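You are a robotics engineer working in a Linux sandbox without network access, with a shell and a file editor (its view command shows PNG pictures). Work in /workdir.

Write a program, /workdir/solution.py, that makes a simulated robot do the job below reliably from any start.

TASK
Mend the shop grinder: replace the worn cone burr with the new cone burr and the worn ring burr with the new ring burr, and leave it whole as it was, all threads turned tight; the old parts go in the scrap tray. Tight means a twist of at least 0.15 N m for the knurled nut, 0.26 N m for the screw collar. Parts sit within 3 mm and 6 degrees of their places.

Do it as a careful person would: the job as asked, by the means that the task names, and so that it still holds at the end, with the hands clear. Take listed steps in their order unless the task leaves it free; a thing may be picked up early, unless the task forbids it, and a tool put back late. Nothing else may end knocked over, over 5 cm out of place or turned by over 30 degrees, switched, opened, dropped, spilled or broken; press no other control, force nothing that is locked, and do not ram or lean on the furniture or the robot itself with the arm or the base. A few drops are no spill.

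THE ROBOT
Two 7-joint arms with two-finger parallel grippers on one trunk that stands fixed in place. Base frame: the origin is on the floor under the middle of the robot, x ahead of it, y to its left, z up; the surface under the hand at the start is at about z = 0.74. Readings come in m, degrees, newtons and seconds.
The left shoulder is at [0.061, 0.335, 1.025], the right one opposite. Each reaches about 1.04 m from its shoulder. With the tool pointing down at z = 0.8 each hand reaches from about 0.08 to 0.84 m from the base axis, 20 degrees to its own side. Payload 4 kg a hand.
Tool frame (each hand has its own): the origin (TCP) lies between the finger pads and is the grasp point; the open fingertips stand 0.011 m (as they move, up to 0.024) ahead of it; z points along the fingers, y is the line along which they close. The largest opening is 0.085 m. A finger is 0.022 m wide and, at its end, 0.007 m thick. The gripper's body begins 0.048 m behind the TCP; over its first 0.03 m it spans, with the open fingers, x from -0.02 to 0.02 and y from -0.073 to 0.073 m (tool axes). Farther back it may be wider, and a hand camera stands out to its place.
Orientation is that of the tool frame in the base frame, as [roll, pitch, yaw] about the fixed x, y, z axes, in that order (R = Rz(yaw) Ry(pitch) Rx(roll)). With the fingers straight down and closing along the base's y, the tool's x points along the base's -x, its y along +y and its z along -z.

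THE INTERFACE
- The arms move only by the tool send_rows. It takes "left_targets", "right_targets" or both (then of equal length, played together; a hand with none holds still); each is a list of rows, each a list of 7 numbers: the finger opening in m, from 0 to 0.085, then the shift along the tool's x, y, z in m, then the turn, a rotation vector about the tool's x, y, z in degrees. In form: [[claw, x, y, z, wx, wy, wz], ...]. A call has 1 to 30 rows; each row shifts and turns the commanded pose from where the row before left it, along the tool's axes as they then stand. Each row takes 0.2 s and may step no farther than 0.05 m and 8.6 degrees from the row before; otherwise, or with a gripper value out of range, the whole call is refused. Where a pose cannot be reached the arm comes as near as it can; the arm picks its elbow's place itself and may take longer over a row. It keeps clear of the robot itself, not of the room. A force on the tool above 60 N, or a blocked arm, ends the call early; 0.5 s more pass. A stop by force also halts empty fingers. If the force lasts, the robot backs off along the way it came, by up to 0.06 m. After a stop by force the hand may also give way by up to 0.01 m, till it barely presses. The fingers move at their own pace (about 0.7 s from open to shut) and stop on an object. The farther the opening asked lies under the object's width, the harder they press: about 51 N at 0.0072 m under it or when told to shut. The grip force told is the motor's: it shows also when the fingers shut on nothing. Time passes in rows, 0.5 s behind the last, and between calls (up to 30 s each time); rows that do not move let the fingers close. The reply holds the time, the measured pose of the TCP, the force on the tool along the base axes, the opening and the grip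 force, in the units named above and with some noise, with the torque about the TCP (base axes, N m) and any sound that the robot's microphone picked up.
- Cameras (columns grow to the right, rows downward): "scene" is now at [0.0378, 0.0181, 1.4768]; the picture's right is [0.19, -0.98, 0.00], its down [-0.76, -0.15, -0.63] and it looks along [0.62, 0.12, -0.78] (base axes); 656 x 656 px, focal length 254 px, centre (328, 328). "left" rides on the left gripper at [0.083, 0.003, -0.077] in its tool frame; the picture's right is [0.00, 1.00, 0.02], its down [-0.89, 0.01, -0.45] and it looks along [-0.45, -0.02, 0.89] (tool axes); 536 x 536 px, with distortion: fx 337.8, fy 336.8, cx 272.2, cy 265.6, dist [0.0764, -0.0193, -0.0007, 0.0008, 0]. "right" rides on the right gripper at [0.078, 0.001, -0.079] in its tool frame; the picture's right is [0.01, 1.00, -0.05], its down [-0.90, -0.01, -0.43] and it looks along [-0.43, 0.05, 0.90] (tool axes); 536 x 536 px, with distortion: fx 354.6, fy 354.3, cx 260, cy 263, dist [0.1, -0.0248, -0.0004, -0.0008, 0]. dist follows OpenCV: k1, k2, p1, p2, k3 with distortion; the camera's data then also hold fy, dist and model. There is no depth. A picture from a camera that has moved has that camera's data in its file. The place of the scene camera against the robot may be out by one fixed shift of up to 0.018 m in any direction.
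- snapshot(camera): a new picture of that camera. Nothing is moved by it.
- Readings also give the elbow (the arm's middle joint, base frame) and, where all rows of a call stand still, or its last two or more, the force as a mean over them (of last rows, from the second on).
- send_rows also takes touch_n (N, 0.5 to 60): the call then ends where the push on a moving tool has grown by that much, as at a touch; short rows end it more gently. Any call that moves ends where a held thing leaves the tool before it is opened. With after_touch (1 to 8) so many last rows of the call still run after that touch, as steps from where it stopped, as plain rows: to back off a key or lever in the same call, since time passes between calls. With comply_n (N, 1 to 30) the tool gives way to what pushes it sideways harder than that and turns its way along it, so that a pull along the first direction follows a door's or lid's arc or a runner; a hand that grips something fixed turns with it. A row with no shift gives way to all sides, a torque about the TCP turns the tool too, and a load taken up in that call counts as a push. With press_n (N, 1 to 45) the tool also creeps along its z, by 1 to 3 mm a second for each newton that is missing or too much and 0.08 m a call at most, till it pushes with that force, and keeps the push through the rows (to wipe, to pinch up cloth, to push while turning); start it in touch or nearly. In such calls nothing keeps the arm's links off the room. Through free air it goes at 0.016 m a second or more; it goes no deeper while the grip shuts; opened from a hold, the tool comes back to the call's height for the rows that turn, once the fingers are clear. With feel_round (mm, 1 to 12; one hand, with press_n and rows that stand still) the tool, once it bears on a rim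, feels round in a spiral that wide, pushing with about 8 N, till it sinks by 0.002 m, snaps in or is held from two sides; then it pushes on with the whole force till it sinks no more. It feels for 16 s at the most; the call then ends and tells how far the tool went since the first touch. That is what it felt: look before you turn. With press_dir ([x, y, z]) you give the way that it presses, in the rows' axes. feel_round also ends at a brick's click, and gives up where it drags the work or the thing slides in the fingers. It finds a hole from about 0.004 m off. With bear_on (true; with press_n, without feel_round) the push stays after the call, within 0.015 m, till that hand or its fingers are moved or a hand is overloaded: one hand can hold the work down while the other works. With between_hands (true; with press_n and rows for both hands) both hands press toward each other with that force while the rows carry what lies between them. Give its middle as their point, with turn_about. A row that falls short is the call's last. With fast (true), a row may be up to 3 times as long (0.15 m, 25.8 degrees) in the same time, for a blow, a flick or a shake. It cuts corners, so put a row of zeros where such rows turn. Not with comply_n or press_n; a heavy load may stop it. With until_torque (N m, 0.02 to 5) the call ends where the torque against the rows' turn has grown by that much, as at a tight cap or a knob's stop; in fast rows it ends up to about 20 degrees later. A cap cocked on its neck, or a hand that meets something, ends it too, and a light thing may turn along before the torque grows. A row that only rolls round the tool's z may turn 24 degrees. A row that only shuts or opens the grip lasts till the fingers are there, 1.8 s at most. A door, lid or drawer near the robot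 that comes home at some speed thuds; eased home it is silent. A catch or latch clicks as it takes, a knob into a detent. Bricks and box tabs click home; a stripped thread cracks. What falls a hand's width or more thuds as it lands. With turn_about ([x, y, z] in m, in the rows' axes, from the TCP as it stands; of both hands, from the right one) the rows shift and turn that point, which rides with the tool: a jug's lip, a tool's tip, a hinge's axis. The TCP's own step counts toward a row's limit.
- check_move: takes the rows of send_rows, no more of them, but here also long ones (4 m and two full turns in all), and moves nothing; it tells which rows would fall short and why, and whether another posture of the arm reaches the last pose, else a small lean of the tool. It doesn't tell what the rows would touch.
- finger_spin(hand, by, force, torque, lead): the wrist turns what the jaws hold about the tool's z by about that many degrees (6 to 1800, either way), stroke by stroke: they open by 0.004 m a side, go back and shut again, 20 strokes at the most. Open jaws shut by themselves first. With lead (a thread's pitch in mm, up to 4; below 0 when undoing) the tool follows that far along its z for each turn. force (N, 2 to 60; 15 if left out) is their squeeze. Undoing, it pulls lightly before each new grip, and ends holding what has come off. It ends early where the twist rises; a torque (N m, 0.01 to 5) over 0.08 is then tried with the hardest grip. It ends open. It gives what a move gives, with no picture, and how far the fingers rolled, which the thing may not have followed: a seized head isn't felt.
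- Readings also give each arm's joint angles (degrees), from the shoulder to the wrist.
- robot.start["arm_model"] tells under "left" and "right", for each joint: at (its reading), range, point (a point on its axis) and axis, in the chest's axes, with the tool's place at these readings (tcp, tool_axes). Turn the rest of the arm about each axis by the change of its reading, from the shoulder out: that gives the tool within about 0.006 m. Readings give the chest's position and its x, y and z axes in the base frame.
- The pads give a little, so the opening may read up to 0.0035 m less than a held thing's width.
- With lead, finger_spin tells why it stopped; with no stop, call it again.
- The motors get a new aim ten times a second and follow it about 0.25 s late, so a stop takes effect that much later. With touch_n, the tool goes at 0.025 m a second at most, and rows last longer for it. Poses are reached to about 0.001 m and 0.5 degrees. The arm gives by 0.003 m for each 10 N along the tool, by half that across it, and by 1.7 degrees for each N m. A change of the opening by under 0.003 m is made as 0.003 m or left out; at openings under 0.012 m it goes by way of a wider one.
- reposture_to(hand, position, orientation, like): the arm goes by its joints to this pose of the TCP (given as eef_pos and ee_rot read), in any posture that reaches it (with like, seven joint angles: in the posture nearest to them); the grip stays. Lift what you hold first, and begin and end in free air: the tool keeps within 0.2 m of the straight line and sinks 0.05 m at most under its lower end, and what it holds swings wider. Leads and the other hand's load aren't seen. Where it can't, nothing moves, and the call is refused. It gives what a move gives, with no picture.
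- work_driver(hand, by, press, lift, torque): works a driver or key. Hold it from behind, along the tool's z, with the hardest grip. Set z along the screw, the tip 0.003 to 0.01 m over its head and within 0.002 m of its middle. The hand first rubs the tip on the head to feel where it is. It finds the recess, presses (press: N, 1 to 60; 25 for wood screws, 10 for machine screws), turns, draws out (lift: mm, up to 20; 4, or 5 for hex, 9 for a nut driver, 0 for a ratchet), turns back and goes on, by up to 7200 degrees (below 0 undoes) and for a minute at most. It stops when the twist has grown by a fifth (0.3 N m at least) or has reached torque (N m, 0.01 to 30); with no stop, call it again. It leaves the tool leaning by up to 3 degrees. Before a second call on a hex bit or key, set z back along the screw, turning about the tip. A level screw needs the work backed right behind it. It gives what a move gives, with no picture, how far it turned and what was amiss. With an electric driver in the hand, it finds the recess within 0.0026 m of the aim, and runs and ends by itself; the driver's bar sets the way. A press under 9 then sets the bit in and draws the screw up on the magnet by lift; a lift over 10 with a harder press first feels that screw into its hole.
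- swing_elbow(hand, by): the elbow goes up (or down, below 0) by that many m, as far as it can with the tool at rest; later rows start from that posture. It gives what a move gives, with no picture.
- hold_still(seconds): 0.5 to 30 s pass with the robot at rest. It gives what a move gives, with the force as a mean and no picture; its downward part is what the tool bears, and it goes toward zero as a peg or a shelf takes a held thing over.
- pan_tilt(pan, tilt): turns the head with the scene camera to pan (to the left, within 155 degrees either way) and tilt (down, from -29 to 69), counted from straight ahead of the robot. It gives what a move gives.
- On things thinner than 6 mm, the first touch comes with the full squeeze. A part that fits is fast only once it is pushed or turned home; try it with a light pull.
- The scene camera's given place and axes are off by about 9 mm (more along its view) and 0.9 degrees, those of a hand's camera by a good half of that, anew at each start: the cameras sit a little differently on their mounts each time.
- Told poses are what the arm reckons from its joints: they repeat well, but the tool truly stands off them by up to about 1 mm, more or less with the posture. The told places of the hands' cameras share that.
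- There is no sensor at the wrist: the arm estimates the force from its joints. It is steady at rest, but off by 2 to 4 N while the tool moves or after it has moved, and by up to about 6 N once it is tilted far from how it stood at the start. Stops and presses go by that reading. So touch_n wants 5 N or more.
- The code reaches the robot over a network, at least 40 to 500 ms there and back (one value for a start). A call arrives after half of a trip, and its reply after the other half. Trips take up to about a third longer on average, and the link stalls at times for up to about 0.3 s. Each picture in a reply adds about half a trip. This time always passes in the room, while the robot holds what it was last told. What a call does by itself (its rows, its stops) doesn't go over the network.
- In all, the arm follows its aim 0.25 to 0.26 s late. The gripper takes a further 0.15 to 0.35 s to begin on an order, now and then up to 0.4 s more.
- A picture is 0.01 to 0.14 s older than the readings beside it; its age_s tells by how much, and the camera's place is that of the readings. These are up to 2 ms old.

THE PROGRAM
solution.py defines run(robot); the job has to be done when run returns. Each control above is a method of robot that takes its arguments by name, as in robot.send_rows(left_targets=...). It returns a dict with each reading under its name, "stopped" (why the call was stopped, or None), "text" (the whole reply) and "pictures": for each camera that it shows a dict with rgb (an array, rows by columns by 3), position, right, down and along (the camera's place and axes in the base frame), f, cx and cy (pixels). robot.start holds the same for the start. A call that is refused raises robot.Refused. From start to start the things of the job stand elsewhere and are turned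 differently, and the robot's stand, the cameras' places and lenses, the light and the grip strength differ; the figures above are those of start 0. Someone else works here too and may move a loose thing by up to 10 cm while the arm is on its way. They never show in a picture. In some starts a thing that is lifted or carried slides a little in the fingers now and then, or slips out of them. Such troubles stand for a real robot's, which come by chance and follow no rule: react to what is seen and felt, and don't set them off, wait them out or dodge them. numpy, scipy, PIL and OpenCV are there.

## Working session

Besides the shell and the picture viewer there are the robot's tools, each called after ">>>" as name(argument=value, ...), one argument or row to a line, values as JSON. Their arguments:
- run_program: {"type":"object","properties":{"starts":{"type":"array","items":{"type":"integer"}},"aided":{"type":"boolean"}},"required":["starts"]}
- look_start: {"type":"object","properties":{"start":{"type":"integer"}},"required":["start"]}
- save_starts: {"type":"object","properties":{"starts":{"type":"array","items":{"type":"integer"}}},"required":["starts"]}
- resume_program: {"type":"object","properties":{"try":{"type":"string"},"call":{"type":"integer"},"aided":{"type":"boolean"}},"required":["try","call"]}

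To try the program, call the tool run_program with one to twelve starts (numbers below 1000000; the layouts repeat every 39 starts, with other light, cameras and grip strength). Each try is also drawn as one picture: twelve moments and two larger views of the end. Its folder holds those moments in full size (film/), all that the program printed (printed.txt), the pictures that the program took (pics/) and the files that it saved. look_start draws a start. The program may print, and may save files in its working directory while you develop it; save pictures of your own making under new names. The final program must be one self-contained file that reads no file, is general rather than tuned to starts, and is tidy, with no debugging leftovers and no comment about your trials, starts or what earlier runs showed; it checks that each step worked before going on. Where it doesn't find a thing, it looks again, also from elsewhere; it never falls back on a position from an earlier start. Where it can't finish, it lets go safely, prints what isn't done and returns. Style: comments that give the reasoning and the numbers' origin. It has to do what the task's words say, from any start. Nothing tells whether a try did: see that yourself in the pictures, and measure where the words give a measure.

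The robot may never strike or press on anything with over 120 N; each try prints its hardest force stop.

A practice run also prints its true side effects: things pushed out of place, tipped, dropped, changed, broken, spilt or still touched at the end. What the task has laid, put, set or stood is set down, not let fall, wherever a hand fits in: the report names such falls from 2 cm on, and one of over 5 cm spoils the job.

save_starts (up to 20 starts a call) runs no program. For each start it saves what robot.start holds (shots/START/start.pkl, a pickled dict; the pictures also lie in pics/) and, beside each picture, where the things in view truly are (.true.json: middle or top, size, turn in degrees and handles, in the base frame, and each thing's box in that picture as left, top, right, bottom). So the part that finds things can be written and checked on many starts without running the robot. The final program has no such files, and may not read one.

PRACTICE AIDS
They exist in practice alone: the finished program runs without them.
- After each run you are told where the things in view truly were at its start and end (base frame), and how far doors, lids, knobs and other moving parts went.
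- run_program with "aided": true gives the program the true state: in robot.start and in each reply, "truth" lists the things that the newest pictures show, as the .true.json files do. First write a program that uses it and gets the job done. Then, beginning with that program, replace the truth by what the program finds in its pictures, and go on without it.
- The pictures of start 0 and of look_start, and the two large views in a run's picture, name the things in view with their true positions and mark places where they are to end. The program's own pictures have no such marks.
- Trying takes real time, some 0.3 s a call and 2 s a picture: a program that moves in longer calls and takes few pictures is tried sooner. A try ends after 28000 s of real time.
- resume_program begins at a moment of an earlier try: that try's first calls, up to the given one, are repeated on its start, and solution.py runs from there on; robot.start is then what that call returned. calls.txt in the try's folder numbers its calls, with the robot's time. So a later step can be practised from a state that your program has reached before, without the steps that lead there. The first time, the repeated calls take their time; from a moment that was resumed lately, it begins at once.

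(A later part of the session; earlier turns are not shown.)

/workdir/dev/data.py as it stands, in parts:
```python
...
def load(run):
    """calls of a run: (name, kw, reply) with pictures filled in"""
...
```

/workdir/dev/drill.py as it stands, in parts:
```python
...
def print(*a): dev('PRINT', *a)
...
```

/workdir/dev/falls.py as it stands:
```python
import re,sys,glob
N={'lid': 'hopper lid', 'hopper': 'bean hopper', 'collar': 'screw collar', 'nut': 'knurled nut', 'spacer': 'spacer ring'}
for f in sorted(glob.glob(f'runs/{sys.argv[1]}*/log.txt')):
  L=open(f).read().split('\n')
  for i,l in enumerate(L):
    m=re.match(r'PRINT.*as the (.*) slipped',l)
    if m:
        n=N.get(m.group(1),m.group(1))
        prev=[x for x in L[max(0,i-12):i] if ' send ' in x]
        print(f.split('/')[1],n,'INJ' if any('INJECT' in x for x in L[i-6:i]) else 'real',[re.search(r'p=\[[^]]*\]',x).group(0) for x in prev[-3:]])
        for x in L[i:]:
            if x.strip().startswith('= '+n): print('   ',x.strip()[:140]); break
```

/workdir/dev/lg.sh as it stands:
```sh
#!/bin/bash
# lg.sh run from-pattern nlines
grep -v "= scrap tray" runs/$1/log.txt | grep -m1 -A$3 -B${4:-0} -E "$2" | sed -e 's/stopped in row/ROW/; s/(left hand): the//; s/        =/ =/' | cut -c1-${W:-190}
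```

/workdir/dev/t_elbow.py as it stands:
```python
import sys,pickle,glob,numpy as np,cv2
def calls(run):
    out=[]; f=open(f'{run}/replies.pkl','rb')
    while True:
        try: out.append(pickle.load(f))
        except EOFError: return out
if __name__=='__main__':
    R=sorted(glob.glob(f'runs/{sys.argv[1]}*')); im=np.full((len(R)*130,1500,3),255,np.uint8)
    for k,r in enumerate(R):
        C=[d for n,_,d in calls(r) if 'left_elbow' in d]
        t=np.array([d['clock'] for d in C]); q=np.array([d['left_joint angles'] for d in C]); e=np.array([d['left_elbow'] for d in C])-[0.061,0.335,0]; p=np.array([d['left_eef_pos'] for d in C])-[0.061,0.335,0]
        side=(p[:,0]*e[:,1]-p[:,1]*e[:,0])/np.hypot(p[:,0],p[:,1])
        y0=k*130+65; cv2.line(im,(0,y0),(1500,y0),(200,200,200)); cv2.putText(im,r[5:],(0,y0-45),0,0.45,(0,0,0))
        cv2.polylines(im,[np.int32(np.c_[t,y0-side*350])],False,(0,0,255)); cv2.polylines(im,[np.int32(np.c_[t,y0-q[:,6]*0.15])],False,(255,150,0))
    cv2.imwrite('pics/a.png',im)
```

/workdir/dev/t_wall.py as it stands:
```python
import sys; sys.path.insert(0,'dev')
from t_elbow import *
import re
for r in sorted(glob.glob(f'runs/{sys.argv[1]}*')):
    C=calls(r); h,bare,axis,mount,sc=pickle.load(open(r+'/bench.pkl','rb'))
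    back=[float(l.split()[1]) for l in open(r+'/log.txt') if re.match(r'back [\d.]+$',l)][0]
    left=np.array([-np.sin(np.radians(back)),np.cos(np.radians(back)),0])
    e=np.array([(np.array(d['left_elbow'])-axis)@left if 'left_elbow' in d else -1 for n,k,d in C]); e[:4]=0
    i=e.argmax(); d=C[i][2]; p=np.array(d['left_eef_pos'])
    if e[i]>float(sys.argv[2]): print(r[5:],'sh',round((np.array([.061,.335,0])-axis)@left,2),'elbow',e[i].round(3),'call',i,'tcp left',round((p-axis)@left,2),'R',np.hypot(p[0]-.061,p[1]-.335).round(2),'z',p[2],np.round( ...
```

>>> run_program(
  starts=[207,208,209,210,211,212,213,214,215,216,217,218],
  aided=true,
)

```text
start 207: the program ran to its end; ended at 1505 s after 833 calls; force stops 0; side effects: none; picture: runs/032_start207/film.png
truly, at the start (base frame, m): new cone burr middle [0.697, -0.009, 0.76], turned -155.0 degrees; new ring burr middle [0.492, -0.026, 0.759], turned 3.0 degrees; bean hopper middle [0.596, 0.125, 0.951], turned -97.0 degrees; hopper lid middle [0.596, 0.125, 1.005], turned -97.0 degrees; screw collar middle [0.596, 0.125, 0.891], turned 140.0 degrees; scrap tray top [0.729, 0.292, 0.752], turned -114.0 degrees; outlet gate middle [0.406, -0.206, 0.789], turned -103.0 degrees; slotted block middle [0.406, -0.206, 0.759], turned -103.0 degrees; chaff brush middle [0.571, 0.323, 0.847], turned -86.0 degrees; tumbler middle [0.574, -0.161, 0.793], turned -106.0 degrees; white bush middle [0.513, -0.223, 0.76], turned -96.0 degrees
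truly, at the end (base frame, m): bean hopper middle [0.596, 0.125, 0.95], turned -95.0 degrees; hopper lid middle [0.596, 0.125, 1.004], turned -96.0 degrees; screw collar middle [0.596, 0.125, 0.89], turned 116.0 degrees; worn cone burr middle [0.718, 0.261, 0.764], turned 54.0 degrees; worn ring burr middle [0.739, 0.312, 0.763], turned -62.0 degrees; scrap tray top [0.729, 0.292, 0.752], turned -114.0 degrees; tumbler middle [0.574, -0.161, 0.793], turned -106.0 degrees; outlet gate middle [0.406, -0.206, 0.789], turned -103.0 degrees

start 208: the program ran to its end; ended at 1425 s after 777 calls; force stops 0; side effects: none; picture: runs/032_start208/film.png
truly, at the start (base frame, m): new cone burr middle [0.739, 0.401, 0.743], turned 14.0 degrees; new ring burr middle [0.628, 0.228, 0.742], turned 81.0 degrees; bean hopper middle [0.634, 0.357, 0.93], turned -76.0 degrees; hopper lid middle [0.634, 0.357, 0.983], turned -76.0 degrees; screw collar middle [0.634, 0.357, 0.871], turned -76.0 degrees; scrap tray top [0.665, 0.579, 0.734], turned -63.0 degrees; washing-up liquid middle [0.482, 0.46, 0.826], turned -29.0 degrees; outlet gate middle [0.644, -0.008, 0.777], turned -120.0 degrees; slotted block middle [0.644, -0.008, 0.743], turned -120.0 degrees
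truly, at the end (base frame, m): bean hopper middle [0.634, 0.357, 0.93], turned -76.0 degrees; hopper lid middle [0.634, 0.357, 0.983], turned -74.0 degrees; screw collar middle [0.634, 0.357, 0.871], turned -91.0 degrees; worn cone burr middle [0.683, 0.547, 0.746], turned -134.0 degrees; worn ring burr middle [0.657, 0.598, 0.746], turned -174.0 degrees; scrap tray top [0.665, 0.579, 0.734], turned -63.0 degrees; outlet gate middle [0.644, -0.008, 0.777], turned -120.0 degrees; white bush middle [0.69, 0.036, 0.745], turned -108.0 degrees

start 209: the program ran to its end; ended at 1767 s after 854 calls; force stops 0; side effects: none; picture: runs/032_start209/film.png
truly, at the start (base frame, m): new cone burr middle [0.715, -0.138, 0.751], turned 71.0 degrees; new ring burr middle [0.626, -0.038, 0.75], turned 102.0 degrees; bean hopper middle [0.628, 0.13, 0.952], turned -95.0 degrees; hopper lid middle [0.628, 0.13, 1.009], turned -95.0 degrees; screw collar middle [0.628, 0.13, 0.888], turned -95.0 degrees; scrap tray top [0.752, 0.317, 0.742], turned -87.0 degrees; outlet gate middle [0.47, -0.181, 0.779], turned -132.0 degrees; slotted block middle [0.47, -0.181, 0.749], turned -132.0 degrees
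truly, at the end (base frame, m): bean hopper middle [0.628, 0.131, 0.952], turned -95.0 degrees; hopper lid middle [0.627, 0.13, 1.009], turned -95.0 degrees; screw collar middle [0.628, 0.13, 0.888], turned 43.0 degrees; worn cone burr middle [0.754, 0.282, 0.755], turned 161.0 degrees; worn ring burr middle [0.75, 0.338, 0.754], turned -119.0 degrees; scrap tray top [0.752, 0.317, 0.742], turned -87.0 degrees; outlet gate middle [0.47, -0.181, 0.779], turned -132.0 degrees

start 210: the program ran to its end; ended at 1542 s after 858 calls; force stops 0; side effects: none; picture: runs/032_start210/film.png
truly, at the start (base frame, m): new cone burr middle [0.67, -0.004, 0.759], turned -19.0 degrees; new ring burr middle [0.661, 0.326, 0.759], turned -104.0 degrees; bean hopper middle [0.574, 0.266, 0.949], turned -88.0 degrees; hopper lid middle [0.574, 0.266, 1.002], turned -88.0 degrees; screw collar middle [0.574, 0.266, 0.889], turned -88.0 degrees; scrap tray top [0.667, 0.495, 0.752], turned -107.0 degrees; washing-up liquid middle [0.443, 0.442, 0.843], turned 137.0 degrees; outlet gate middle [0.457, -0.073, 0.792], turned -81.0 degrees; slotted block middle [0.457, -0.073, 0.76], turned -81.0 degrees
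truly, at the end (base frame, m): bean hopper middle [0.575, 0.266, 0.949], turned -89.0 degrees; hopper lid middle [0.575, 0.265, 1.002], turned -87.0 degrees; screw collar middle [0.574, 0.266, 0.889], turned -44.0 degrees; worn cone burr middle [0.658, 0.461, 0.764], turned -23.0 degrees; worn ring burr middle [0.673, 0.515, 0.763], turned -139.0 degrees; scrap tray top [0.667, 0.495, 0.752], turned -107.0 degrees; outlet gate middle [0.457, -0.073, 0.792], turned -81.0 degrees

start 211: the program ran to its end; ended at 1523 s after 823 calls; force stops 0; side effects: none; picture: runs/032_start211/film.png
truly, at the start (base frame, m): new cone burr middle [0.575, 0.077, 0.761], turned 60.0 degrees; new ring burr middle [0.65, 0.15, 0.76], turned 60.0 degrees; bean hopper middle [0.606, 0.256, 0.96], turned -87.0 degrees; hopper lid middle [0.606, 0.256, 1.016], turned -87.0 degrees; screw collar middle [0.606, 0.256, 0.897], turned -87.0 degrees; scrap tray top [0.693, 0.478, 0.752], turned -77.0 degrees; outlet gate middle [0.525, -0.067, 0.794], turned -100.0 degrees
truly, at the end (base frame, m): bean hopper middle [0.607, 0.257, 0.96], turned -87.0 degrees; hopper lid middle [0.607, 0.256, 1.016], turned -87.0 degrees; screw collar middle [0.606, 0.256, 0.897], turned 123.0 degrees; worn cone burr middle [0.702, 0.444, 0.764], turned -70.0 degrees; worn ring burr middle [0.69, 0.498, 0.763], turned -109.0 degrees; scrap tray top [0.693, 0.478, 0.752], turned -77.0 degrees; outlet gate middle [0.525, -0.067, 0.794], turned -100.0 degrees; leaflet middle [0.872, 0.049, 0.875], turned -78.0 degrees; slotted block middle [0.525, -0.067, 0.76], turned -100.0 degrees

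start 212: the program ran to its end; ended at 1609 s after 764 calls; force stops 0; side effects: none; picture: runs/032_start212/film.png
truly, at the start (base frame, m): new cone burr middle [0.591, 0.106, 0.749], turned -121.0 degrees; new ring burr middle [0.66, 0.043, 0.748], turned 8.0 degrees; bean hopper middle [0.653, 0.255, 0.946], turned -89.0 degrees; hopper lid middle [0.653, 0.255, 1.002], turned -89.0 degrees; screw collar middle [0.653, 0.255, 0.884], turned -89.0 degrees; scrap tray top [0.741, 0.439, 0.74], turned -103.0 degrees; outlet gate middle [0.553, -0.098, 0.784], turned -104.0 degrees; slotted block middle [0.553, -0.098, 0.749], turned -104.0 degrees; white bush middle [0.633, -0.118, 0.75], turned -87.0 degrees
truly, at the end (base frame, m): bean hopper middle [0.653, 0.255, 0.946], turned -90.0 degrees; hopper lid middle [0.653, 0.255, 1.002], turned -89.0 degrees; screw collar middle [0.653, 0.255, 0.884], turned 107.0 degrees; worn cone burr middle [0.733, 0.404, 0.753], turned 57.0 degrees; worn ring burr middle [0.746, 0.46, 0.752], turned -56.0 degrees; scrap tray top [0.741, 0.439, 0.74], turned -103.0 degrees; outlet gate middle [0.553, -0.098, 0.784], turned -104.0 degrees

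start 213: the program ran to its end; ended at 1492 s after 814 calls; force stops 0; side effects: none; picture: runs/032_start213/film.png
truly, at the start (base frame, m): new cone burr middle [0.531, 0.007, 0.744], turned 113.0 degrees; new ring burr middle [0.526, -0.098, 0.743], turned -51.0 degrees; bean hopper middle [0.584, 0.2, 0.945], turned -92.0 degrees; hopper lid middle [0.584, 0.2, 1.002], turned -92.0 degrees; screw collar middle [0.584, 0.2, 0.882], turned -92.0 degrees; scrap tray top [0.697, 0.408, 0.735], turned -103.0 degrees; outlet gate middle [0.508, -0.175, 0.773], turned -87.0 degrees; slotted block middle [0.508, -0.175, 0.742], turned -87.0 degrees; white bush middle [0.589, -0.165, 0.744], turned -85.0 degrees
truly, at the end (base frame, m): bean hopper middle [0.584, 0.2, 0.945], turned -92.0 degrees; hopper lid middle [0.584, 0.199, 1.002], turned -93.0 degrees; screw collar middle [0.584, 0.2, 0.882], turned -100.0 degrees; worn cone burr middle [0.689, 0.375, 0.748], turned 46.0 degrees; worn ring burr middle [0.701, 0.429, 0.747], turned -55.0 degrees; scrap tray top [0.697, 0.408, 0.735], turned -103.0 degrees; outlet gate middle [0.508, -0.175, 0.773], turned -87.0 degrees; leaflet middle [0.841, -0.026, 0.874], turned -85.0 degrees

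start 214: the program ran to its end; ended at 1567 s after 827 calls; force stops 0; side effects: none; picture: runs/032_start214/film.png
truly, at the start (base frame, m): new cone burr middle [0.566, -0.012, 0.753], turned -48.0 degrees; new ring burr middle [0.668, -0.068, 0.752], turned 154.0 degrees; bean hopper middle [0.65, 0.088, 0.942], turned -102.0 degrees; hopper lid middle [0.65, 0.088, 0.995], turned -102.0 degrees; screw collar middle [0.65, 0.088, 0.882], turned -102.0 degrees; scrap tray top [0.773, 0.254, 0.746], turned -116.0 degrees; outlet gate middle [0.435, -0.214, 0.788], turned -77.0 degrees; slotted block middle [0.435, -0.214, 0.754], turned -77.0 degrees; white bush middle [0.53, -0.245, 0.755], turned -72.0 degrees
truly, at the end (base frame, m): bean hopper middle [0.65, 0.088, 0.942], turned -103.0 degrees; hopper lid middle [0.649, 0.089, 0.995], turned -103.0 degrees; screw collar middle [0.65, 0.088, 0.882], turned -17.0 degrees; worn cone burr middle [0.758, 0.223, 0.758], turned -14.0 degrees; worn ring burr middle [0.783, 0.274, 0.757], turned -39.0 degrees; scrap tray top [0.773, 0.254, 0.746], turned -116.0 degrees; outlet gate middle [0.435, -0.214, 0.788], turned -77.0 degrees

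start 215: the program ran to its end; ended at 1545 s after 822 calls; force stops 0; side effects: none; picture: runs/032_start215/film.png
truly, at the start (base frame, m): new cone burr middle [0.494, 0.13, 0.76], turned -161.0 degrees; new ring burr middle [0.649, -0.015, 0.76], turned 117.0 degrees; bean hopper middle [0.645, 0.127, 0.954], turned -93.0 degrees; hopper lid middle [0.645, 0.127, 1.008], turned -93.0 degrees; screw collar middle [0.645, 0.127, 0.893], turned 152.0 degrees; scrap tray top [0.769, 0.319, 0.752], turned -98.0 degrees; outlet gate middle [0.503, -0.187, 0.792], turned -138.0 degrees; slotted block middle [0.503, -0.187, 0.76], turned -138.0 degrees
truly, at the end (base frame, m): bean hopper middle [0.645, 0.127, 0.953], turned -93.0 degrees; hopper lid middle [0.645, 0.128, 1.008], turned -93.0 degrees; screw collar middle [0.645, 0.127, 0.892], turned 169.0 degrees; worn cone burr middle [0.765, 0.284, 0.764], turned 58.0 degrees; worn ring burr middle [0.773, 0.339, 0.763], turned -43.0 degrees; scrap tray top [0.769, 0.319, 0.752], turned -98.0 degrees; outlet gate middle [0.503, -0.187, 0.792], turned -138.0 degrees; leaflet middle [0.894, -0.056, 0.888], turned -87.0 degrees; white bush middle [0.628, -0.204, 0.762], turned -75.0 degrees

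start 216: the program ran to its end; ended at 1597 s after 868 calls; force stops 0; side effects: none; picture: runs/032_start216/film.png
truly, at the start (base frame, m): new cone burr middle [0.794, 0.271, 0.746], turned 72.0 degrees; new ring burr middle [0.56, 0.048, 0.745], turned 44.0 degrees; bean hopper middle [0.676, 0.215, 0.945], turned -92.0 degrees; hopper lid middle [0.676, 0.215, 1.001], turned -92.0 degrees; screw collar middle [0.676, 0.215, 0.882], turned 23.0 degrees; scrap tray top [0.771, 0.389, 0.737], turned -73.0 degrees; outlet gate middle [0.565, -0.141, 0.778], turned -102.0 degrees; slotted block middle [0.565, -0.141, 0.745], turned -102.0 degrees; white bush middle [0.645, -0.107, 0.746], turned -137.0 degrees
truly, at the end (base frame, m): bean hopper middle [0.675, 0.215, 0.945], turned -92.0 degrees; hopper lid middle [0.676, 0.215, 1.001], turned -91.0 degrees; screw collar middle [0.676, 0.215, 0.882], turned 116.0 degrees; worn cone burr middle [0.782, 0.355, 0.75], turned 41.0 degrees; worn ring burr middle [0.766, 0.407, 0.749], turned -120.0 degrees; scrap tray top [0.771, 0.389, 0.737], turned -73.0 degrees; washing-up liquid middle [0.779, 0.016, 0.828], turned 18.0 degrees; outlet gate middle [0.565, -0.141, 0.778], turned -102.0 degrees; white bush middle [0.645, -0.107, 0.746], turned -137.0 degrees

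start 217: the program ran to its end; ended at 1638 s after 889 calls; force stops 0; side effects: none; picture: runs/032_start217/film.png
truly, at the start (base frame, m): new cone burr middle [0.565, -0.006, 0.754], turned 149.0 degrees; new ring burr middle [0.502, -0.061, 0.753], turned -27.0 degrees; bean hopper middle [0.589, 0.123, 0.944], turned -91.0 degrees; hopper lid middle [0.589, 0.123, 0.997], turned -91.0 degrees; screw collar middle [0.589, 0.123, 0.884], turned -91.0 degrees; scrap tray top [0.683, 0.312, 0.746], turned -93.0 degrees; outlet gate middle [0.434, -0.244, 0.788], turned -122.0 degrees; slotted block middle [0.434, -0.244, 0.754], turned -122.0 degrees; chaff brush middle [0.481, 0.419, 0.842], turned -74.0 degrees
truly, at the end (base frame, m): bean hopper middle [0.589, 0.123, 0.944], turned -92.0 degrees; hopper lid middle [0.589, 0.123, 0.997], turned -91.0 degrees; screw collar middle [0.589, 0.123, 0.884], turned -4.0 degrees; worn cone burr middle [0.682, 0.276, 0.758], turned -91.0 degrees; worn ring burr middle [0.685, 0.332, 0.757], turned -115.0 degrees; scrap tray top [0.683, 0.312, 0.746], turned -93.0 degrees; outlet gate middle [0.434, -0.244, 0.788], turned -122.0 degrees
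Beginning this step anew, as the new cone burr slipped out of the fingers.

start 218: the program ran to its end; ended at 1533 s after 822 calls; force stops 0; side effects: none; picture: runs/032_start218/film.png
truly, at the start (base frame, m): new cone burr middle [0.478, -0.149, 0.744], turned 172.0 degrees; new ring burr middle [0.593, -0.048, 0.744], turned -169.0 degrees; bean hopper middle [0.609, 0.151, 0.936], turned -95.0 degrees; hopper lid middle [0.609, 0.151, 0.99], turned -95.0 degrees; screw collar middle [0.609, 0.151, 0.875], turned -95.0 degrees; scrap tray top [0.715, 0.342, 0.737], turned -84.0 degrees; thick bleach bottle middle [0.485, 0.324, 0.865], turned -144.0 degrees; outlet gate middle [0.461, -0.212, 0.776], turned -95.0 degrees; slotted block middle [0.461, -0.212, 0.744], turned -95.0 degrees
truly, at the end (base frame, m): bean hopper middle [0.609, 0.15, 0.936], turned -95.0 degrees; hopper lid middle [0.609, 0.15, 0.99], turned -95.0 degrees; screw collar middle [0.609, 0.151, 0.875], turned -26.0 degrees; worn cone burr middle [0.719, 0.307, 0.749], turned -50.0 degrees; worn ring burr middle [0.712, 0.362, 0.748], turned 165.0 degrees; scrap tray top [0.715, 0.342, 0.737], turned -84.0 degrees; washing-up liquid middle [0.735, -0.056, 0.828], turned -84.0 degrees; outlet gate middle [0.461, -0.212, 0.776], turned -95.0 degrees; thick bleach bottle middle [0.485, 0.324, 0.865], turned -144.0 degrees
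```

```bash
cd /workdir; python dev/falls.py 032; python dev/sum.py 032 | cut -c1-220; python dev/t_wall.py 031 0.23; python dev/t_wall.py 032 0.23; grep -h " fing " runs/03[12]*/log.txt | sed -e 's/.*torque.: \([0-9.]*\).*T=\[\(.*\)\] q3=[-0-9.]* \(.*\)/\1 \3/' | sed -e 's/[0-9]\+\.[0-9]\{5,\}/X/' | cut -c1-150 | sed -e 's/[0-9]\+ deg/N deg/' | sort | uniq -c | sort -rn | head
```

```text
032_start217 new cone burr real ['p=[0.5369 -0.0153 0.7793]', 'p=[0.5369 -0.0158 0.7998]', 'p=[0.5364 -0.0149 0.9024]']
    = new cone burr [0.533, -0.005, 0.775] yaw -163.0 tilt 101 [0.752, 0.798]
032_start207 elbow -0.06 -0.01 x1 ncon+0.2 spa-0.1 nut-0.6 nrin+0.0 col-0.6 hop+0.2 lid-0.9
032_start208 elbow -0.04 0.01 x1 ncon-0.2 spa+0.1 nut+0.1 nrin+0.5 col+0.6 hop+0.1 lid+0.1
032_start209 elbow -0.03 0.02 x2 ncon-0.0 spa-0.1 nut-0.0 nrin+0.0 col+0.0 hop-0.2 lid-0.1
032_start210 elbow -0.05 -0.00 x1 ncon+0.7 spa+0.2 nut-0.1 nrin+0.7 col+0.4 hop+0.1 lid+0.6
032_start211 elbow -0.05 0.02 x2 ncon+0.4 spa+0.3 nut+0.3 nrin+0.3 col-0.0 hop+0.5 lid+0.7
032_start212 elbow -0.02 0.01 x1 ncon+0.4 spa+0.0 nut+0.8 nrin+0.3 col-0.5 hop-0.1 lid+0.1
032_start213 elbow -0.06 -0.00 x1 ncon+0.3 spa+1.0 nut-0.1 nrin+0.5 col+0.2 hop+0.5 lid+0.2
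032_start214 elbow -0.03 0.02 x2 ncon+0.2 spa+0.2 nut-0.3 nrin+0.6 col-0.0 hop+0.0 lid+0.4
032_start215 elbow -0.03 0.01 x1 ncon+0.1 spa+0.9 nut+0.4 nrin+0.6 col+0.8 hop-0.6 lid-0.2
032_start216 elbow -0.03 0.01 x1 ncon-0.3 spa-0.7 nut-0.4 nrin-0.3 col-0.2 hop-0.5 lid-0.6
032_start217 elbow -0.05 0.03 x4 ncon-0.1 spa+0.2 nut-0.0 nrin+0.4 col+0.1 hop-0.2 lid-0.0
032_start218 elbow -0.03 0.03 x3 ncon+5.1 spa-0.2 nut+0.3 nrin+0.1 col+0.1 hop+0.2 lid+0.3
grip lid -0.4/-0.3/-0.1/0.1/0.2; hop -1.1/-1.1/-0.25/0.37/0.7; col -1.1/-0.8/-0.2/0.3/0.6; wrin -0.3/-0.18/0.3/0.5/0.6; nut -1/-0.9/-0.4/0.3/0.7; spa -1.1/-0.5/-0.2/0.2/0.3; wcon -0.5/-0.46/0/0.19/0.5; ncon -0.6/-0.19/0/
set lid -1.3/-0.99/-0.49/0.8/1; hop -0.76/-0.61/0.23/0.8/1.1; col -0.77/-0.59/-0.05/0.78/1.3; wrin -0.99/-0.95/-0.33/0.46/0.64; nut -1/-0.72/-0.29/0.55/0.58; spa -1.4/-1.3/-0.48/0.4/0.72; wcon -0.51/-0.44/-0.098/0.9/1.6;
top lid -0.6/-0.27/0/0.26/0.46; col -0.7/-0.35/0/0.92/1.1; wrin -0.14/-0.13/0.12/0.57/0.69; nut -0.9/-0.68/-0.08/0.25/0.3; spa -0.3/-0.2/0.051/0.4/0.7; wcon 0.18/0.22/0.69/1/1.2; ncon -0.3/-0.2/0/0.1/0.1; nrin -0.3/-0.2/
pick lid 12/13/15/57/61; hop 26/27/58/62/74; col 11/12/13/28/37; wrin 2/2/6/10/10; nut 5.3/5.5/13/27/30; spa 5.8/6/11/26/35; wcon 6/6/10/10/10; ncon -12/-1.5/26/29/41; nrin -7.2/6.6/21/32/34
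inspect hop 0.52/0.56/0.63/0.68/0.72; dz -1.7/-1.1/0.12/1.1/1.7; ncon 0.23/0.56/0.79/0.87/0.88; spa 0.71/0.71/0.74/0.82/0.83; nut 0.74/0.75/0.8/0.83/0.83; nrin 0.64/0.67/0.76/0.87/0.92; col 0.08/0.34/0.74/0.8/0.82; lid 0
lined  0.031/0.12/0.27/0.55/0.84
031_start196 sh 0.16 elbow 0.253 call 441 tcp left 0.24 R 0.46 z 0.7853 [-16.  37. -12. 132. -19. -19.  22.]
032_start213 sh 0.12 elbow 0.241 call 791 tcp left 0.27 R 0.52 z 0.7727 [-21.  48. -10.  90.  10.  44.  67.]
032_start215 sh 0.18 elbow 0.236 call 656 tcp left 0.25 R 0.61 z 0.8084 [-7. 53. -5. 67.  5. 60. 42.]
032_start216 sh 0.1 elbow 0.244 call 840 tcp left 0.27 R 0.59 z 0.7724 [-22.  56. -14.  72.  13.  54.  82.]
     13 0.46 the twist at the wrist rose to the torque asked for ['fingers rolled: 1.0' 'strokes: 2' 'stopped: the twist at the wrist rose to the torque asked
     13 0.35 the twist at the wrist rose to the torque asked for ['fingers rolled: 1.0' 'strokes: 2' 'stopped: the twist at the wrist rose to the torque asked
     11 0.46 the twist at the wrist rose to the torque asked for ['fingers rolled: 2.0' 'strokes: 2' 'stopped: the twist at the wrist rose to the torque asked
      3 0.35 the twist at the wrist rose to the torque asked for ['fingers rolled: 0.0' 'strokes: 2' 'stopped: the twist at the wrist rose to the torque asked
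      2 0.35 the twist at the wrist rose to the torque asked for ['fingers rolled: 2.0' 'strokes: 2' 'stopped: the twist at the wrist rose to the torque asked
      2 0.35 the twist at the wrist rose to the torque asked for ['fingers rolled: 17.0' 'strokes: 2' 'stopped: the twist at the wrist rose to the torque aske
      1 0.35 the twist at the wrist rose to the torque asked for ['fingers rolled: 7.0' 'strokes: 2' 'stopped: the twist at the wrist rose to the torque asked
      1 0.35 the twist at the wrist rose to the torque asked for ['fingers rolled: 22.0' 'strokes: 2' 'stopped: the twist at the wrist rose to the torque aske
      1 0.35 the twist at the wrist rose to the torque asked for ['fingers rolled: 11.0' 'strokes: 2' 'stopped: the twist at the wrist rose to the torque aske
      1 0.35 the twist at the wrist rose to the torque asked for ['fingers rolled: 10.0' 'strokes: 2' 'stopped: the twist at the wrist rose to the torque aske
```

```bash
cd /workdir && grep -oh "heard: [a-z ]*" runs/0{28,31,32}*/log.txt | sort | uniq -c | sort -rn | head -5; grep -h " fing " runs/032_start207/log.txt | cut -c1-620; tail -3 runs/032_start207/printed.txt; python - <<'E'
import pickle
f=open('/workdir/runs/032_start207/replies.pkl','rb'); T={}
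while True:
    try: n,k,d=pickle.load(f)
    except EOFError: break
    for t in d.get('truth') or []: T[t['name']]=t
print(T['screw collar']); print(T['knurled nut']); print(list(T))
E
```

```text
      1 heard: thud
  585 fing n= c= {'hand': 'left' 'by': 80 'force': 40 'torque': 0.35 'lead': 1.0} t=1066.7 p=[0.5972 0.1247 0.9264] r=[-179.8 -0.2 12.7] w=0.0312 g=0.0 F=[0.9 -0.6 1.0] T=[-0.13 0.06 0.07] q3=20.9 the twist at the wrist rose to the torque asked for ['fingers rolled: 2.0' 'strokes: 2' 'stopped: the twist at the wrist rose to the torque asked for']
  744 fing n= c= {'hand': 'left' 'by': 80 'force': 40 'torque': 0.46 'lead': 0.75} t=1384.4 p=[0.5964 0.1246 0.9187] r=[-180.0 0.1 12.0] w=0.0647 g=0.1 F=[0.5 0.0 -0.2] T=[-0.09 -0.01 0.08] q3=31.6 the twist at the wrist rose to the torque asked for ['fingers rolled: 2.0' 'strokes: 2' 'stopped: the twist at the wrist rose to the torque asked for']
{'name': 'screw collar', 'centre': [0.596, 0.125, 0.89], 'size': [0.061, 0.061, 0.049], 'yaw': 116.0, 'tilt': 0, 'foot_top_z': [0.866, 0.915]}
{'name': 'knurled nut', 'centre': [0.596, 0.125, 0.906], 'size': [0.022, 0.022, 0.017], 'yaw': -10.0, 'tilt': 0, 'foot_top_z': [0.897, 0.914]}
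['new cone burr', 'new ring burr', 'bean hopper', 'hopper lid', 'screw collar', 'scrap tray', 'outlet gate', 'slotted block', 'chaff brush', 'tumbler', 'white bush', 'leaflet', 'steel arm', 'star knob', 'brass arm', 'wooden ribs', 'finger guard', 'spacer ring', 'knurled nut', 'worn cone burr', 'worn ring burr']
```

```bash
cd /workdir && grep -n "finger_spin\|until_torque" dev/p*.py | cut -c1-230; for r in 009 010 011 012 013; do echo "-- $r: $(wc -l < runs/${r}_start0/log.txt) lines; $(grep -c -i 'spin\|twist' runs/${r}_start0/log.txt)"; done; W=200 dev/lg.sh 032_start207 "^grip collar" 2 | cut -c1-200
```

```text
dev/p10.py:14:        d=roll(a,255,0.00053,until_torque=0.25); a.log('roll'); tr(a)
dev/p8.py:13:        d=roll(a,255,0.0007,until_torque=0.2); a.log('roll'); tr(a)
dev/p9.py:12:    for t in (0.3,0.5,0.8): roll(a,40,step=2,until_torque=t); e(f'until {t}')
-- 009: 28 lines; 0
-- 010: 65 lines; 0
-- 011: 38 lines; 6
-- 012: 70 lines; 0
-- 013: 32 lines; 3
grip collar 0.3
  135 send n=30 c=44.2  t=207.4 p=[0.5959 0.1246 0.9194] r=[179.6 0.1 89.1] w=0.0525 g=35.6 F=[-6.1 0.8 1.9] T=[-0.09 -0.46 0.09] q3=31.1  
 = screw collar [0.596, 0.125, 0.891] yaw 26.0 tilt 0 [0.867, 0.916]
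```

```bash
cd /workdir; cat dev/p9.py | cut -c1-220; cut -c1-230 runs/011_start0/log.txt | head -38; echo ----; cut -c1-200 runs/013_start0/log.txt | head -32
```

```text
def th(a,name):
    return [t for t in a.d['truth'] if t['name']==name][0]
def run(robot):
    a = Arm(robot, 'left'); a.claw=0.012; print('----')
    def e(tag):
        extra = [l for l in a.d['text'].split('\n') if not l.startswith(('left', 'right', 'chest', 'head', 'clock'))]
        print(tag, a.d['clock'], 'yaw %.1f cmd %.1f'%(a.yaw()%360,(np.degrees(np.arctan2(a.Q[1,1],a.Q[0,1]))-90)%360), a.width, a.grip, 'Tz', a.T[2], 'nut', th(a,'knurled nut')['yaw'], extra or '')
    e('start')
    a.jaw(0.033); e('open'); roll(a,-30); e('back'); roll(a,15-6); e('fwd'); a.jaw(0.0); e('shut')
    for i in range(6): roll(a,3); e('3')
    for i in range(3): roll(a,8); e('8')
    for t in (0.3,0.5,0.8): roll(a,40,step=2,until_torque=t); e(f'until {t}')
    a.jaw(0.033); e('open')
    for t in (0.25,0.4,0.8):
        a.spin(by=90,force=40,torque=t,lead=1); e(f'spin {t}')
    a.jaw(0); e('shut')
    for i in range(8): roll(a,-2); e('-2')
    roll(a,-60); e('undo'); a.jaw(0.04)
    new cone burr [0.427, -0.076, 0.752] [0.03, 0.03, 0.024] 128.0 0 [0.74, 0.764]
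    new ring burr [0.537, -0.068, 0.751] [0.045, 0.046, 0.022] 138.0 0 [0.74, 0.762]
    spacer ring [0.6, 0.106, 0.883] [0.019, 0.019, 0.007] -98.0 0 [0.879, 0.887]
    bean hopper [0.621, 0.251, 0.783] [0.1, 0.1, 0.087] -97.0 0 [0.74, 0.827]
    finger guard [0.621, 0.251, 0.782] [0.054, 0.054, 0.061] -98.0 0 [0.752, 0.813]
    hopper lid [0.521, 0.32, 0.755] [0.104, 0.104, 0.031] -98.0 0 [0.74, 0.771]
    knurled nut [0.468, 0.089, 0.748] [0.021, 0.021, 0.017] -3.0 0 [0.74, 0.756]
    screw collar [0.46, 0.199, 0.764] [0.06, 0.06, 0.048] 130.0 0 [0.74, 0.788]
    worn cone burr [0.6, 0.106, 0.867] [0.03, 0.03, 0.024] -98.0 0 [0.855, 0.879]
    worn ring burr [0.735, 0.272, 0.755] [0.045, 0.046, 0.022] -98.0 0 [0.743, 0.766]
----
at: t=484.5 p=[0.5992 0.106  0.9052] rot=[-180.0, 0.4, -19.8] w=0.0351 g=0.1 F=[-2.2  0.1 -0.9] T=[ 0.01 -0.22 -0.07]   
spacer: t=486.2 p=[0.5991 0.1058 0.9042] rot=[-180.0, 0.5, -19.8] w=0.0189 g=39.3 F=[-2.6 -0.5 -0.9] T=[ 0.03 -0.3  -0.14]   
up: t=488.8 p=[0.5995 0.1062 0.95  ] rot=[-180.0, 0.5, -19.8] w=0.0189 g=39.5 F=[-1.2  1.2 -1.8] T=[-0.1  -0.15 -0.04]   
    spacer ring [0.6, 0.106, 0.929] [0.019, 0.019, 0.007] -97.0 0 [0.925, 0.933]
set: t=494.1 p=[0.4599 0.0299 0.7644] rot=[-179.5, -0.1, -69.9] w=0.0189 g=39.1 F=[-1.4  0.8 -1.5] T=[-0.18 -0.3  -0.1 ]  stopped in row 1 (left hand): the force on the tool changed by as much as was asked; the commanded pose now 
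    spacer ring [0.461, 0.029, 0.743] [0.019, 0.019, 0.007] -146.0 0 [0.74, 0.747]
cone: t=506.1 p=[0.5994 0.1057 0.8927] rot=[-179.9, -0.3, -8.0] w=0.0219 g=42.6 F=[-0.4  1.1 -0.7] T=[-0.09 -0.11 -0.08]   
twist: t=506.8 p=[0.5994 0.1055 0.8927] rot=[-179.9, -0.3, -10.9] w=0.0219 g=42.7 F=[-0.4  0.2  0.2] T=[-0.01 -0.05 -0.1 ]   
    worn cone burr [0.6, 0.106, 0.867] [0.03, 0.03, 0.024] -101.0 0 [0.855, 0.879]
twist: t=507.6 p=[0.5994 0.1054 0.8927] rot=[-179.9, -0.3, -13.7] w=0.0219 g=43.1 F=[-1.4 -0.4 -0.4] T=[ 0.09 -0.14  0.12]   
    worn cone burr [0.6, 0.106, 0.867] [0.03, 0.03, 0.024] -103.0 0 [0.855, 0.879]
twist: t=508.4 p=[0.5996 0.1057 0.8927] rot=[-179.9, -0.3, -7.9] w=0.0219 g=42.7 F=[-0.6  0.2 -0.8] T=[ 0.05 -0.03 -0.12]   
    worn cone burr [0.6, 0.106, 0.867] [0.03, 0.03, 0.024] -97.0 0 [0.855, 0.879]
twist: t=509.1 p=[0.5995 0.1056 0.8927] rot=[-179.9, -0.3, -5.0] w=0.0219 g=42.8 F=[-0.6  0.1  0.2] T=[ 0.08 -0.02 -0.09]   
    worn cone burr [0.6, 0.106, 0.867] [0.03, 0.03, 0.024] -94.0 0 [0.855, 0.879]
twist: t=509.9 p=[0.5996 0.1056 0.8927] rot=[180.0, -0.3, -2.1] w=0.0219 g=42.5 F=[-0.5  0.9  0. ] T=[-0.08 -0.17 -0.34]   
    worn cone burr [0.6, 0.106, 0.867] [0.03, 0.03, 0.024] -93.0 0 [0.855, 0.879]
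twist: t=510.6 p=[0.5994 0.1054 0.8927] rot=[-180.0, -0.3, -8.0] w=0.0219 g=42.9 F=[ 0.1  0.1 -0.8] T=[ 0.02  0.05 -0.1 ]   
    worn cone burr [0.6, 0.106, 0.867] [0.03, 0.03, 0.024] -99.0 0 [0.855, 0.879]
up: t=513.6 p=[0.5991 0.106  0.9507] rot=[-180.0, -0.3, -8.0] w=0.0219 g=42.3 F=[-1.8  0.8 -1.5] T=[-0.02 -0.18 -0.07]   
    worn cone burr [0.599, 0.106, 0.926] [0.03, 0.03, 0.024] -99.0 0 [0.913, 0.938]
set: t=518.7 p=[0.7255 0.3302 0.7807] rot=[180.0, -0.4, -8.0] w=0.0219 g=42.7 F=[-0.1  0.4  0. ] T=[ 0.05 -0.04 -0.08]  stopped in row 1 (left hand): the force on the tool changed by as much as was asked; the commanded pose now li
    worn cone burr [0.726, 0.331, 0.755] [0.03, 0.03, 0.024] -99.0 0 [0.743, 0.768]
new: t=536.6 p=[ 0.428  -0.0761  0.7752] rot=[-179.7, 0.0, -52.2] w=0.0219 g=45.4 F=[-1.2  0.7  0.4] T=[-0.05 -0.18  0.04]   
    new cone burr [0.428, -0.075, 0.752] [0.03, 0.03, 0.024] 128.0 0 [0.74, 0.764]
over: t=540.9 p=[0.5993 0.1063 0.939 ] rot=[180.0, -0.4, -8.2] w=0.0219 g=45.6 F=[-1.3 -0.3 -1.8] T=[ 0.01 -0.26 -0.09] [26.1, 41.8, 7.5, 65.0, -5.1, 73.1, -10.9]  
    new cone burr [0.599, 0.107, 0.916] [0.03, 0.03, 0.024] 172.0 1 [0.904, 0.928]
----
----
start 699.9 yaw 255.0 cmd 255.0 0.0213 42.1 Tz -0.23 nut 161.0 ['taken']
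open 701.1 yaw 255.5 cmd 255.0 0.0327 0.0 Tz -0.12 nut 161.0 
back 702.5 yaw 285.5 cmd 285.0 0.0327 0.0 Tz -0.09 nut 161.0 
fwd 703.4 yaw 276.2 cmd 276.0 0.0327 0.0 Tz -0.14 nut 161.0 
shut 704.8 yaw 276.2 cmd 276.0 0.0201 50.7 Tz -0.17 nut 161.0 
3 705.6 yaw 273.5 cmd 273.0 0.0195 51.1 Tz 0.01 nut 160.0 
3 706.4 yaw 270.9 cmd 270.0 0.0195 50.9 Tz 0.23 nut 159.0 
3 707.2 yaw 268.4 cmd 267.0 0.0201 50.6 Tz 0.36 nut 159.0 
3 707.9 yaw 265.3 cmd 264.0 0.0204 50.7 Tz 0.4 nut 159.0 
3 708.7 yaw 262.4 cmd 261.0 0.0207 50.4 Tz 0.45 nut 159.0 
3 709.5 yaw 259.1 cmd 258.0 0.0207 50.4 Tz 0.37 nut 159.0 
8 710.2 yaw 250.9 cmd 250.0 0.0213 50.4 Tz 0.23 nut 159.0 
8 711.0 yaw 242.7 cmd 242.0 0.0213 50.5 Tz 0.01 nut 159.0 
8 711.8 yaw 234.1 cmd 234.0 0.0204 50.6 Tz -0.23 nut 159.0 
until 0.3 714.1 yaw 225.9 cmd 225.9 0.0195 51.1 Tz -0.13 nut 159.0 ['stopped in row 5 (left hand): the torque grew by the amount asked; the commanded pose is now the measured one']
until 0.5 715.2 yaw 223.9 cmd 223.9 0.0201 51.2 Tz 0.0 nut 159.0 ['stopped in row 3 (left hand): the torque grew by the amount asked; the commanded pose is now the measured one']
until 0.8 720.6 yaw 183.7 cmd 183.9 0.0195 50.9 Tz 0.04 nut 160.0 
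open 721.8 yaw 183.7 cmd 183.9 0.0327 0.1 Tz -0.06 nut 160.0 
spin 0.25 734.2 yaw 179.4 cmd 179.4 0.0297 0.0 Tz -0.08 nut 159.0 ['fingers rolled: 2.0', 'strokes: 2', 'stopped: the twist at the wrist rose to the torque asked for']
spin 0.4 746.6 yaw 177.7 cmd 177.7 0.03 0.1 Tz -0.14 nut 159.0 ['fingers rolled: 2.0', 'strokes: 2', 'stopped: the twist at the wrist rose to the torque asked for']
spin 0.8 755.0 yaw 87.8 cmd 87.8 0.0309 0.0 Tz -0.08 nut 159.0 ['fingers rolled: 90.0', 'strokes: 2']
shut 756.4 yaw 87.9 cmd 87.8 0.0201 50.4 Tz 0.01 nut 159.0 
-2 757.1 yaw 89.8 cmd 89.8 0.0201 51.1 Tz -0.15 nut 159.0 
-2 757.9 yaw 91.7 cmd 91.8 0.0195 50.7 Tz -0.14 nut 160.0 
-2 758.6 yaw 93.6 cmd 93.8 0.0195 50.9 Tz -0.16 nut 162.0 
-2 759.4 yaw 95.7 cmd 95.8 0.0195 50.8 Tz -0.13 nut 164.0 
-2 760.2 yaw 97.6 cmd 97.8 0.0195 51.0 Tz -0.12 nut 166.0 
-2 760.9 yaw 99.6 cmd 99.8 0.0195 50.4 Tz -0.18 nut 168.0 
-2 761.7 yaw 101.6 cmd 101.8 0.0195 50.8 Tz -0.14 nut 170.0 
-2 762.5 yaw 103.6 cmd 103.8 0.0195 50.8 Tz -0.11 nut 172.0 
undo 764.6 yaw 163.5 cmd 163.8 0.0195 50.8 Tz -0.01 nut -128.0 
```

```bash
cd /workdir && grep -B1 -m1 "^grip collar" runs/032_start213/log.txt | cut -c1-60; grep -B1 -m1 "^grip nut" runs/032_start213/log.txt | cut -c1-60; grep " fing " runs/032_start213/log.txt | cut -c1-90; cat > solution.py <<'E'
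def run(robot):
    def step(deg, n=1):
        d = robot.send_rows(left_targets=[[0.046, 0, 0, 0, 0, 0, deg]] + [[0.046, 0, 0, 0, 0, 0, 0]] * n)
        t = [t['yaw'] for t in d['truth'] if t['name'] == 'screw collar']
        return f"({d['left_ee_rot'][2]:.1f} {d['left_wrist_torque'][2]:+.2f} {t[0] if t else ''})"
    print(step(0, 6))
    print('tighten', *[step(1) for _ in range(4)])
    print('undo', *[step(-1) for _ in range(12)])
    print('undo more', *[step(-5) for _ in range(5)])
    print('tighten', *[step(5) for _ in range(5)], *[step(1) for _ in range(11)])
    print('undo', *[step(-1) for _ in range(10)])
    robot.send_rows(left_targets=[[0.07, 0, 0, 0, 0, 0, 0]] * 4)
    raise SystemExit
E
```

```text
  134 send n=1 c=47.1  t=200.4 p=[0.5838 0.1996 0.9096] r=[1
grip collar -0.3
  255 send n=1 c=13.9  t=436.3 p=[0.5839 0.1998 0.9185] r=[1
grip nut 0.4
  572 fing n= c= {'hand': 'left' 'by': 80 'force': 40 'torque': 0.35 'lead': 1.0} t=1064.2
  705 fing n= c= {'hand': 'left' 'by': 80 'force': 40 'torque': 0.46 'lead': 0.75} t=1347.
```

>>> resume_program(
  try="032_start213",
  call=134,
  aided=true,
)

```text
start 213: the program ran to its end; ended at 250 s after 49 calls; force stops 0; side effects: the hand isn't clear of gr collar; picture: runs/033_start213/film.png
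truly, at the start (base frame, m): new cone burr middle [0.531, 0.007, 0.744], turned 113.0 degrees; new ring burr middle [0.526, -0.098, 0.743], turned -51.0 degrees; bean hopper middle [0.584, 0.2, 0.945], turned -92.0 degrees; hopper lid middle [0.584, 0.2, 1.002], turned -92.0 degrees; screw collar middle [0.584, 0.2, 0.882], turned -92.0 degrees; scrap tray top [0.697, 0.408, 0.735], turned -103.0 degrees; outlet gate middle [0.508, -0.175, 0.773], turned -87.0 degrees; slotted block middle [0.508, -0.175, 0.742], turned -87.0 degrees; white bush middle [0.589, -0.165, 0.744], turned -85.0 degrees
truly, at the end (base frame, m): new cone burr middle [0.531, 0.007, 0.744], turned 113.0 degrees; new ring burr middle [0.526, -0.098, 0.743], turned -51.0 degrees; bean hopper middle [0.639, 0.058, 0.778], turned 113.0 degrees; finger guard middle [0.639, 0.058, 0.777], turned 113.0 degrees; hopper lid middle [0.545, 0.388, 0.748], turned -72.0 degrees; knurled nut middle [0.584, 0.2, 0.898], turned -92.0 degrees; screw collar middle [0.584, 0.2, 0.882], turned -86.0 degrees; scrap tray top [0.697, 0.408, 0.735], turned -103.0 degrees; scrap tray middle [0.697, 0.408, 0.747], turned -103.0 degrees; leaflet middle [0.841, -0.026, 0.874], turned -85.0 degrees; white bush middle [0.589, -0.165, 0.744], turned -85.0 degrees; star knob middle [0.677, -0.156, 0.747], turned -71.0 degrees; outlet gate middle [0.508, -0.175, 0.773], turned -87.0 degrees; slotted block middle [0.508, -0.175, 0.742], turned -87.0 degrees
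(-149.4 -0.01 -92.0)
tighten (-149.5 +0.49 -92.0) (-149.5 +1.05 -92.0) (-149.6 +1.61 -92.0) (-149.6 +2.21 -92.0)
undo (-149.6 +1.70 -92.0) (-149.6 +1.17 -92.0) (-149.6 +0.59 -92.0) (-149.5 +0.11 -92.0) (-149.3 -0.32 -92.0) (-148.5 -0.39 -91.0) (-147.6 -0.35 -90.0) (-146.3 -0.41 -89.0) (-145.6 -0.38 -88.0) (-144.2 -0.34 -87.0) (-143.4 -0.33 -86.0) (-142.4 -0.34 -85.0)
undo more (-137.5 -0.33 -80.0) (-132.4 -0.17 -75.0) (-127.3 -0.13 -70.0) (-121.9 -0.04 -65.0) (-117.0 +0.00 -60.0)
tighten (-121.4 +0.11 -64.0) (-126.3 +0.15 -69.0) (-131.4 +0.15 -74.0) (-136.1 +0.25 -79.0) (-141.2 +0.24 -84.0) (-142.0 +0.28 -85.0) (-142.9 +0.32 -86.0) (-143.9 +0.31 -87.0) (-144.7 +0.33 -88.0) (-145.9 +0.34 -89.0) (-146.8 +0.35 -90.0) (-147.8 +0.36 -91.0) (-149.0 +0.38 -92.0) (-149.6 +0.57 -92.0) (-149.6 +1.10 -92.0) (-149.6 +1.66 -92.0)
undo (-149.6 +1.12 -92.0) (-149.6 +0.60 -92.0) (-149.6 +0.09 -92.0) (-149.2 -0.36 -92.0) (-148.5 -0.37 -91.0) (-147.2 -0.37 -90.0) (-146.4 -0.33 -89.0) (-145.4 -0.42 -88.0) (-144.5 -0.40 -87.0) (-143.5 -0.36 -86.0)
```

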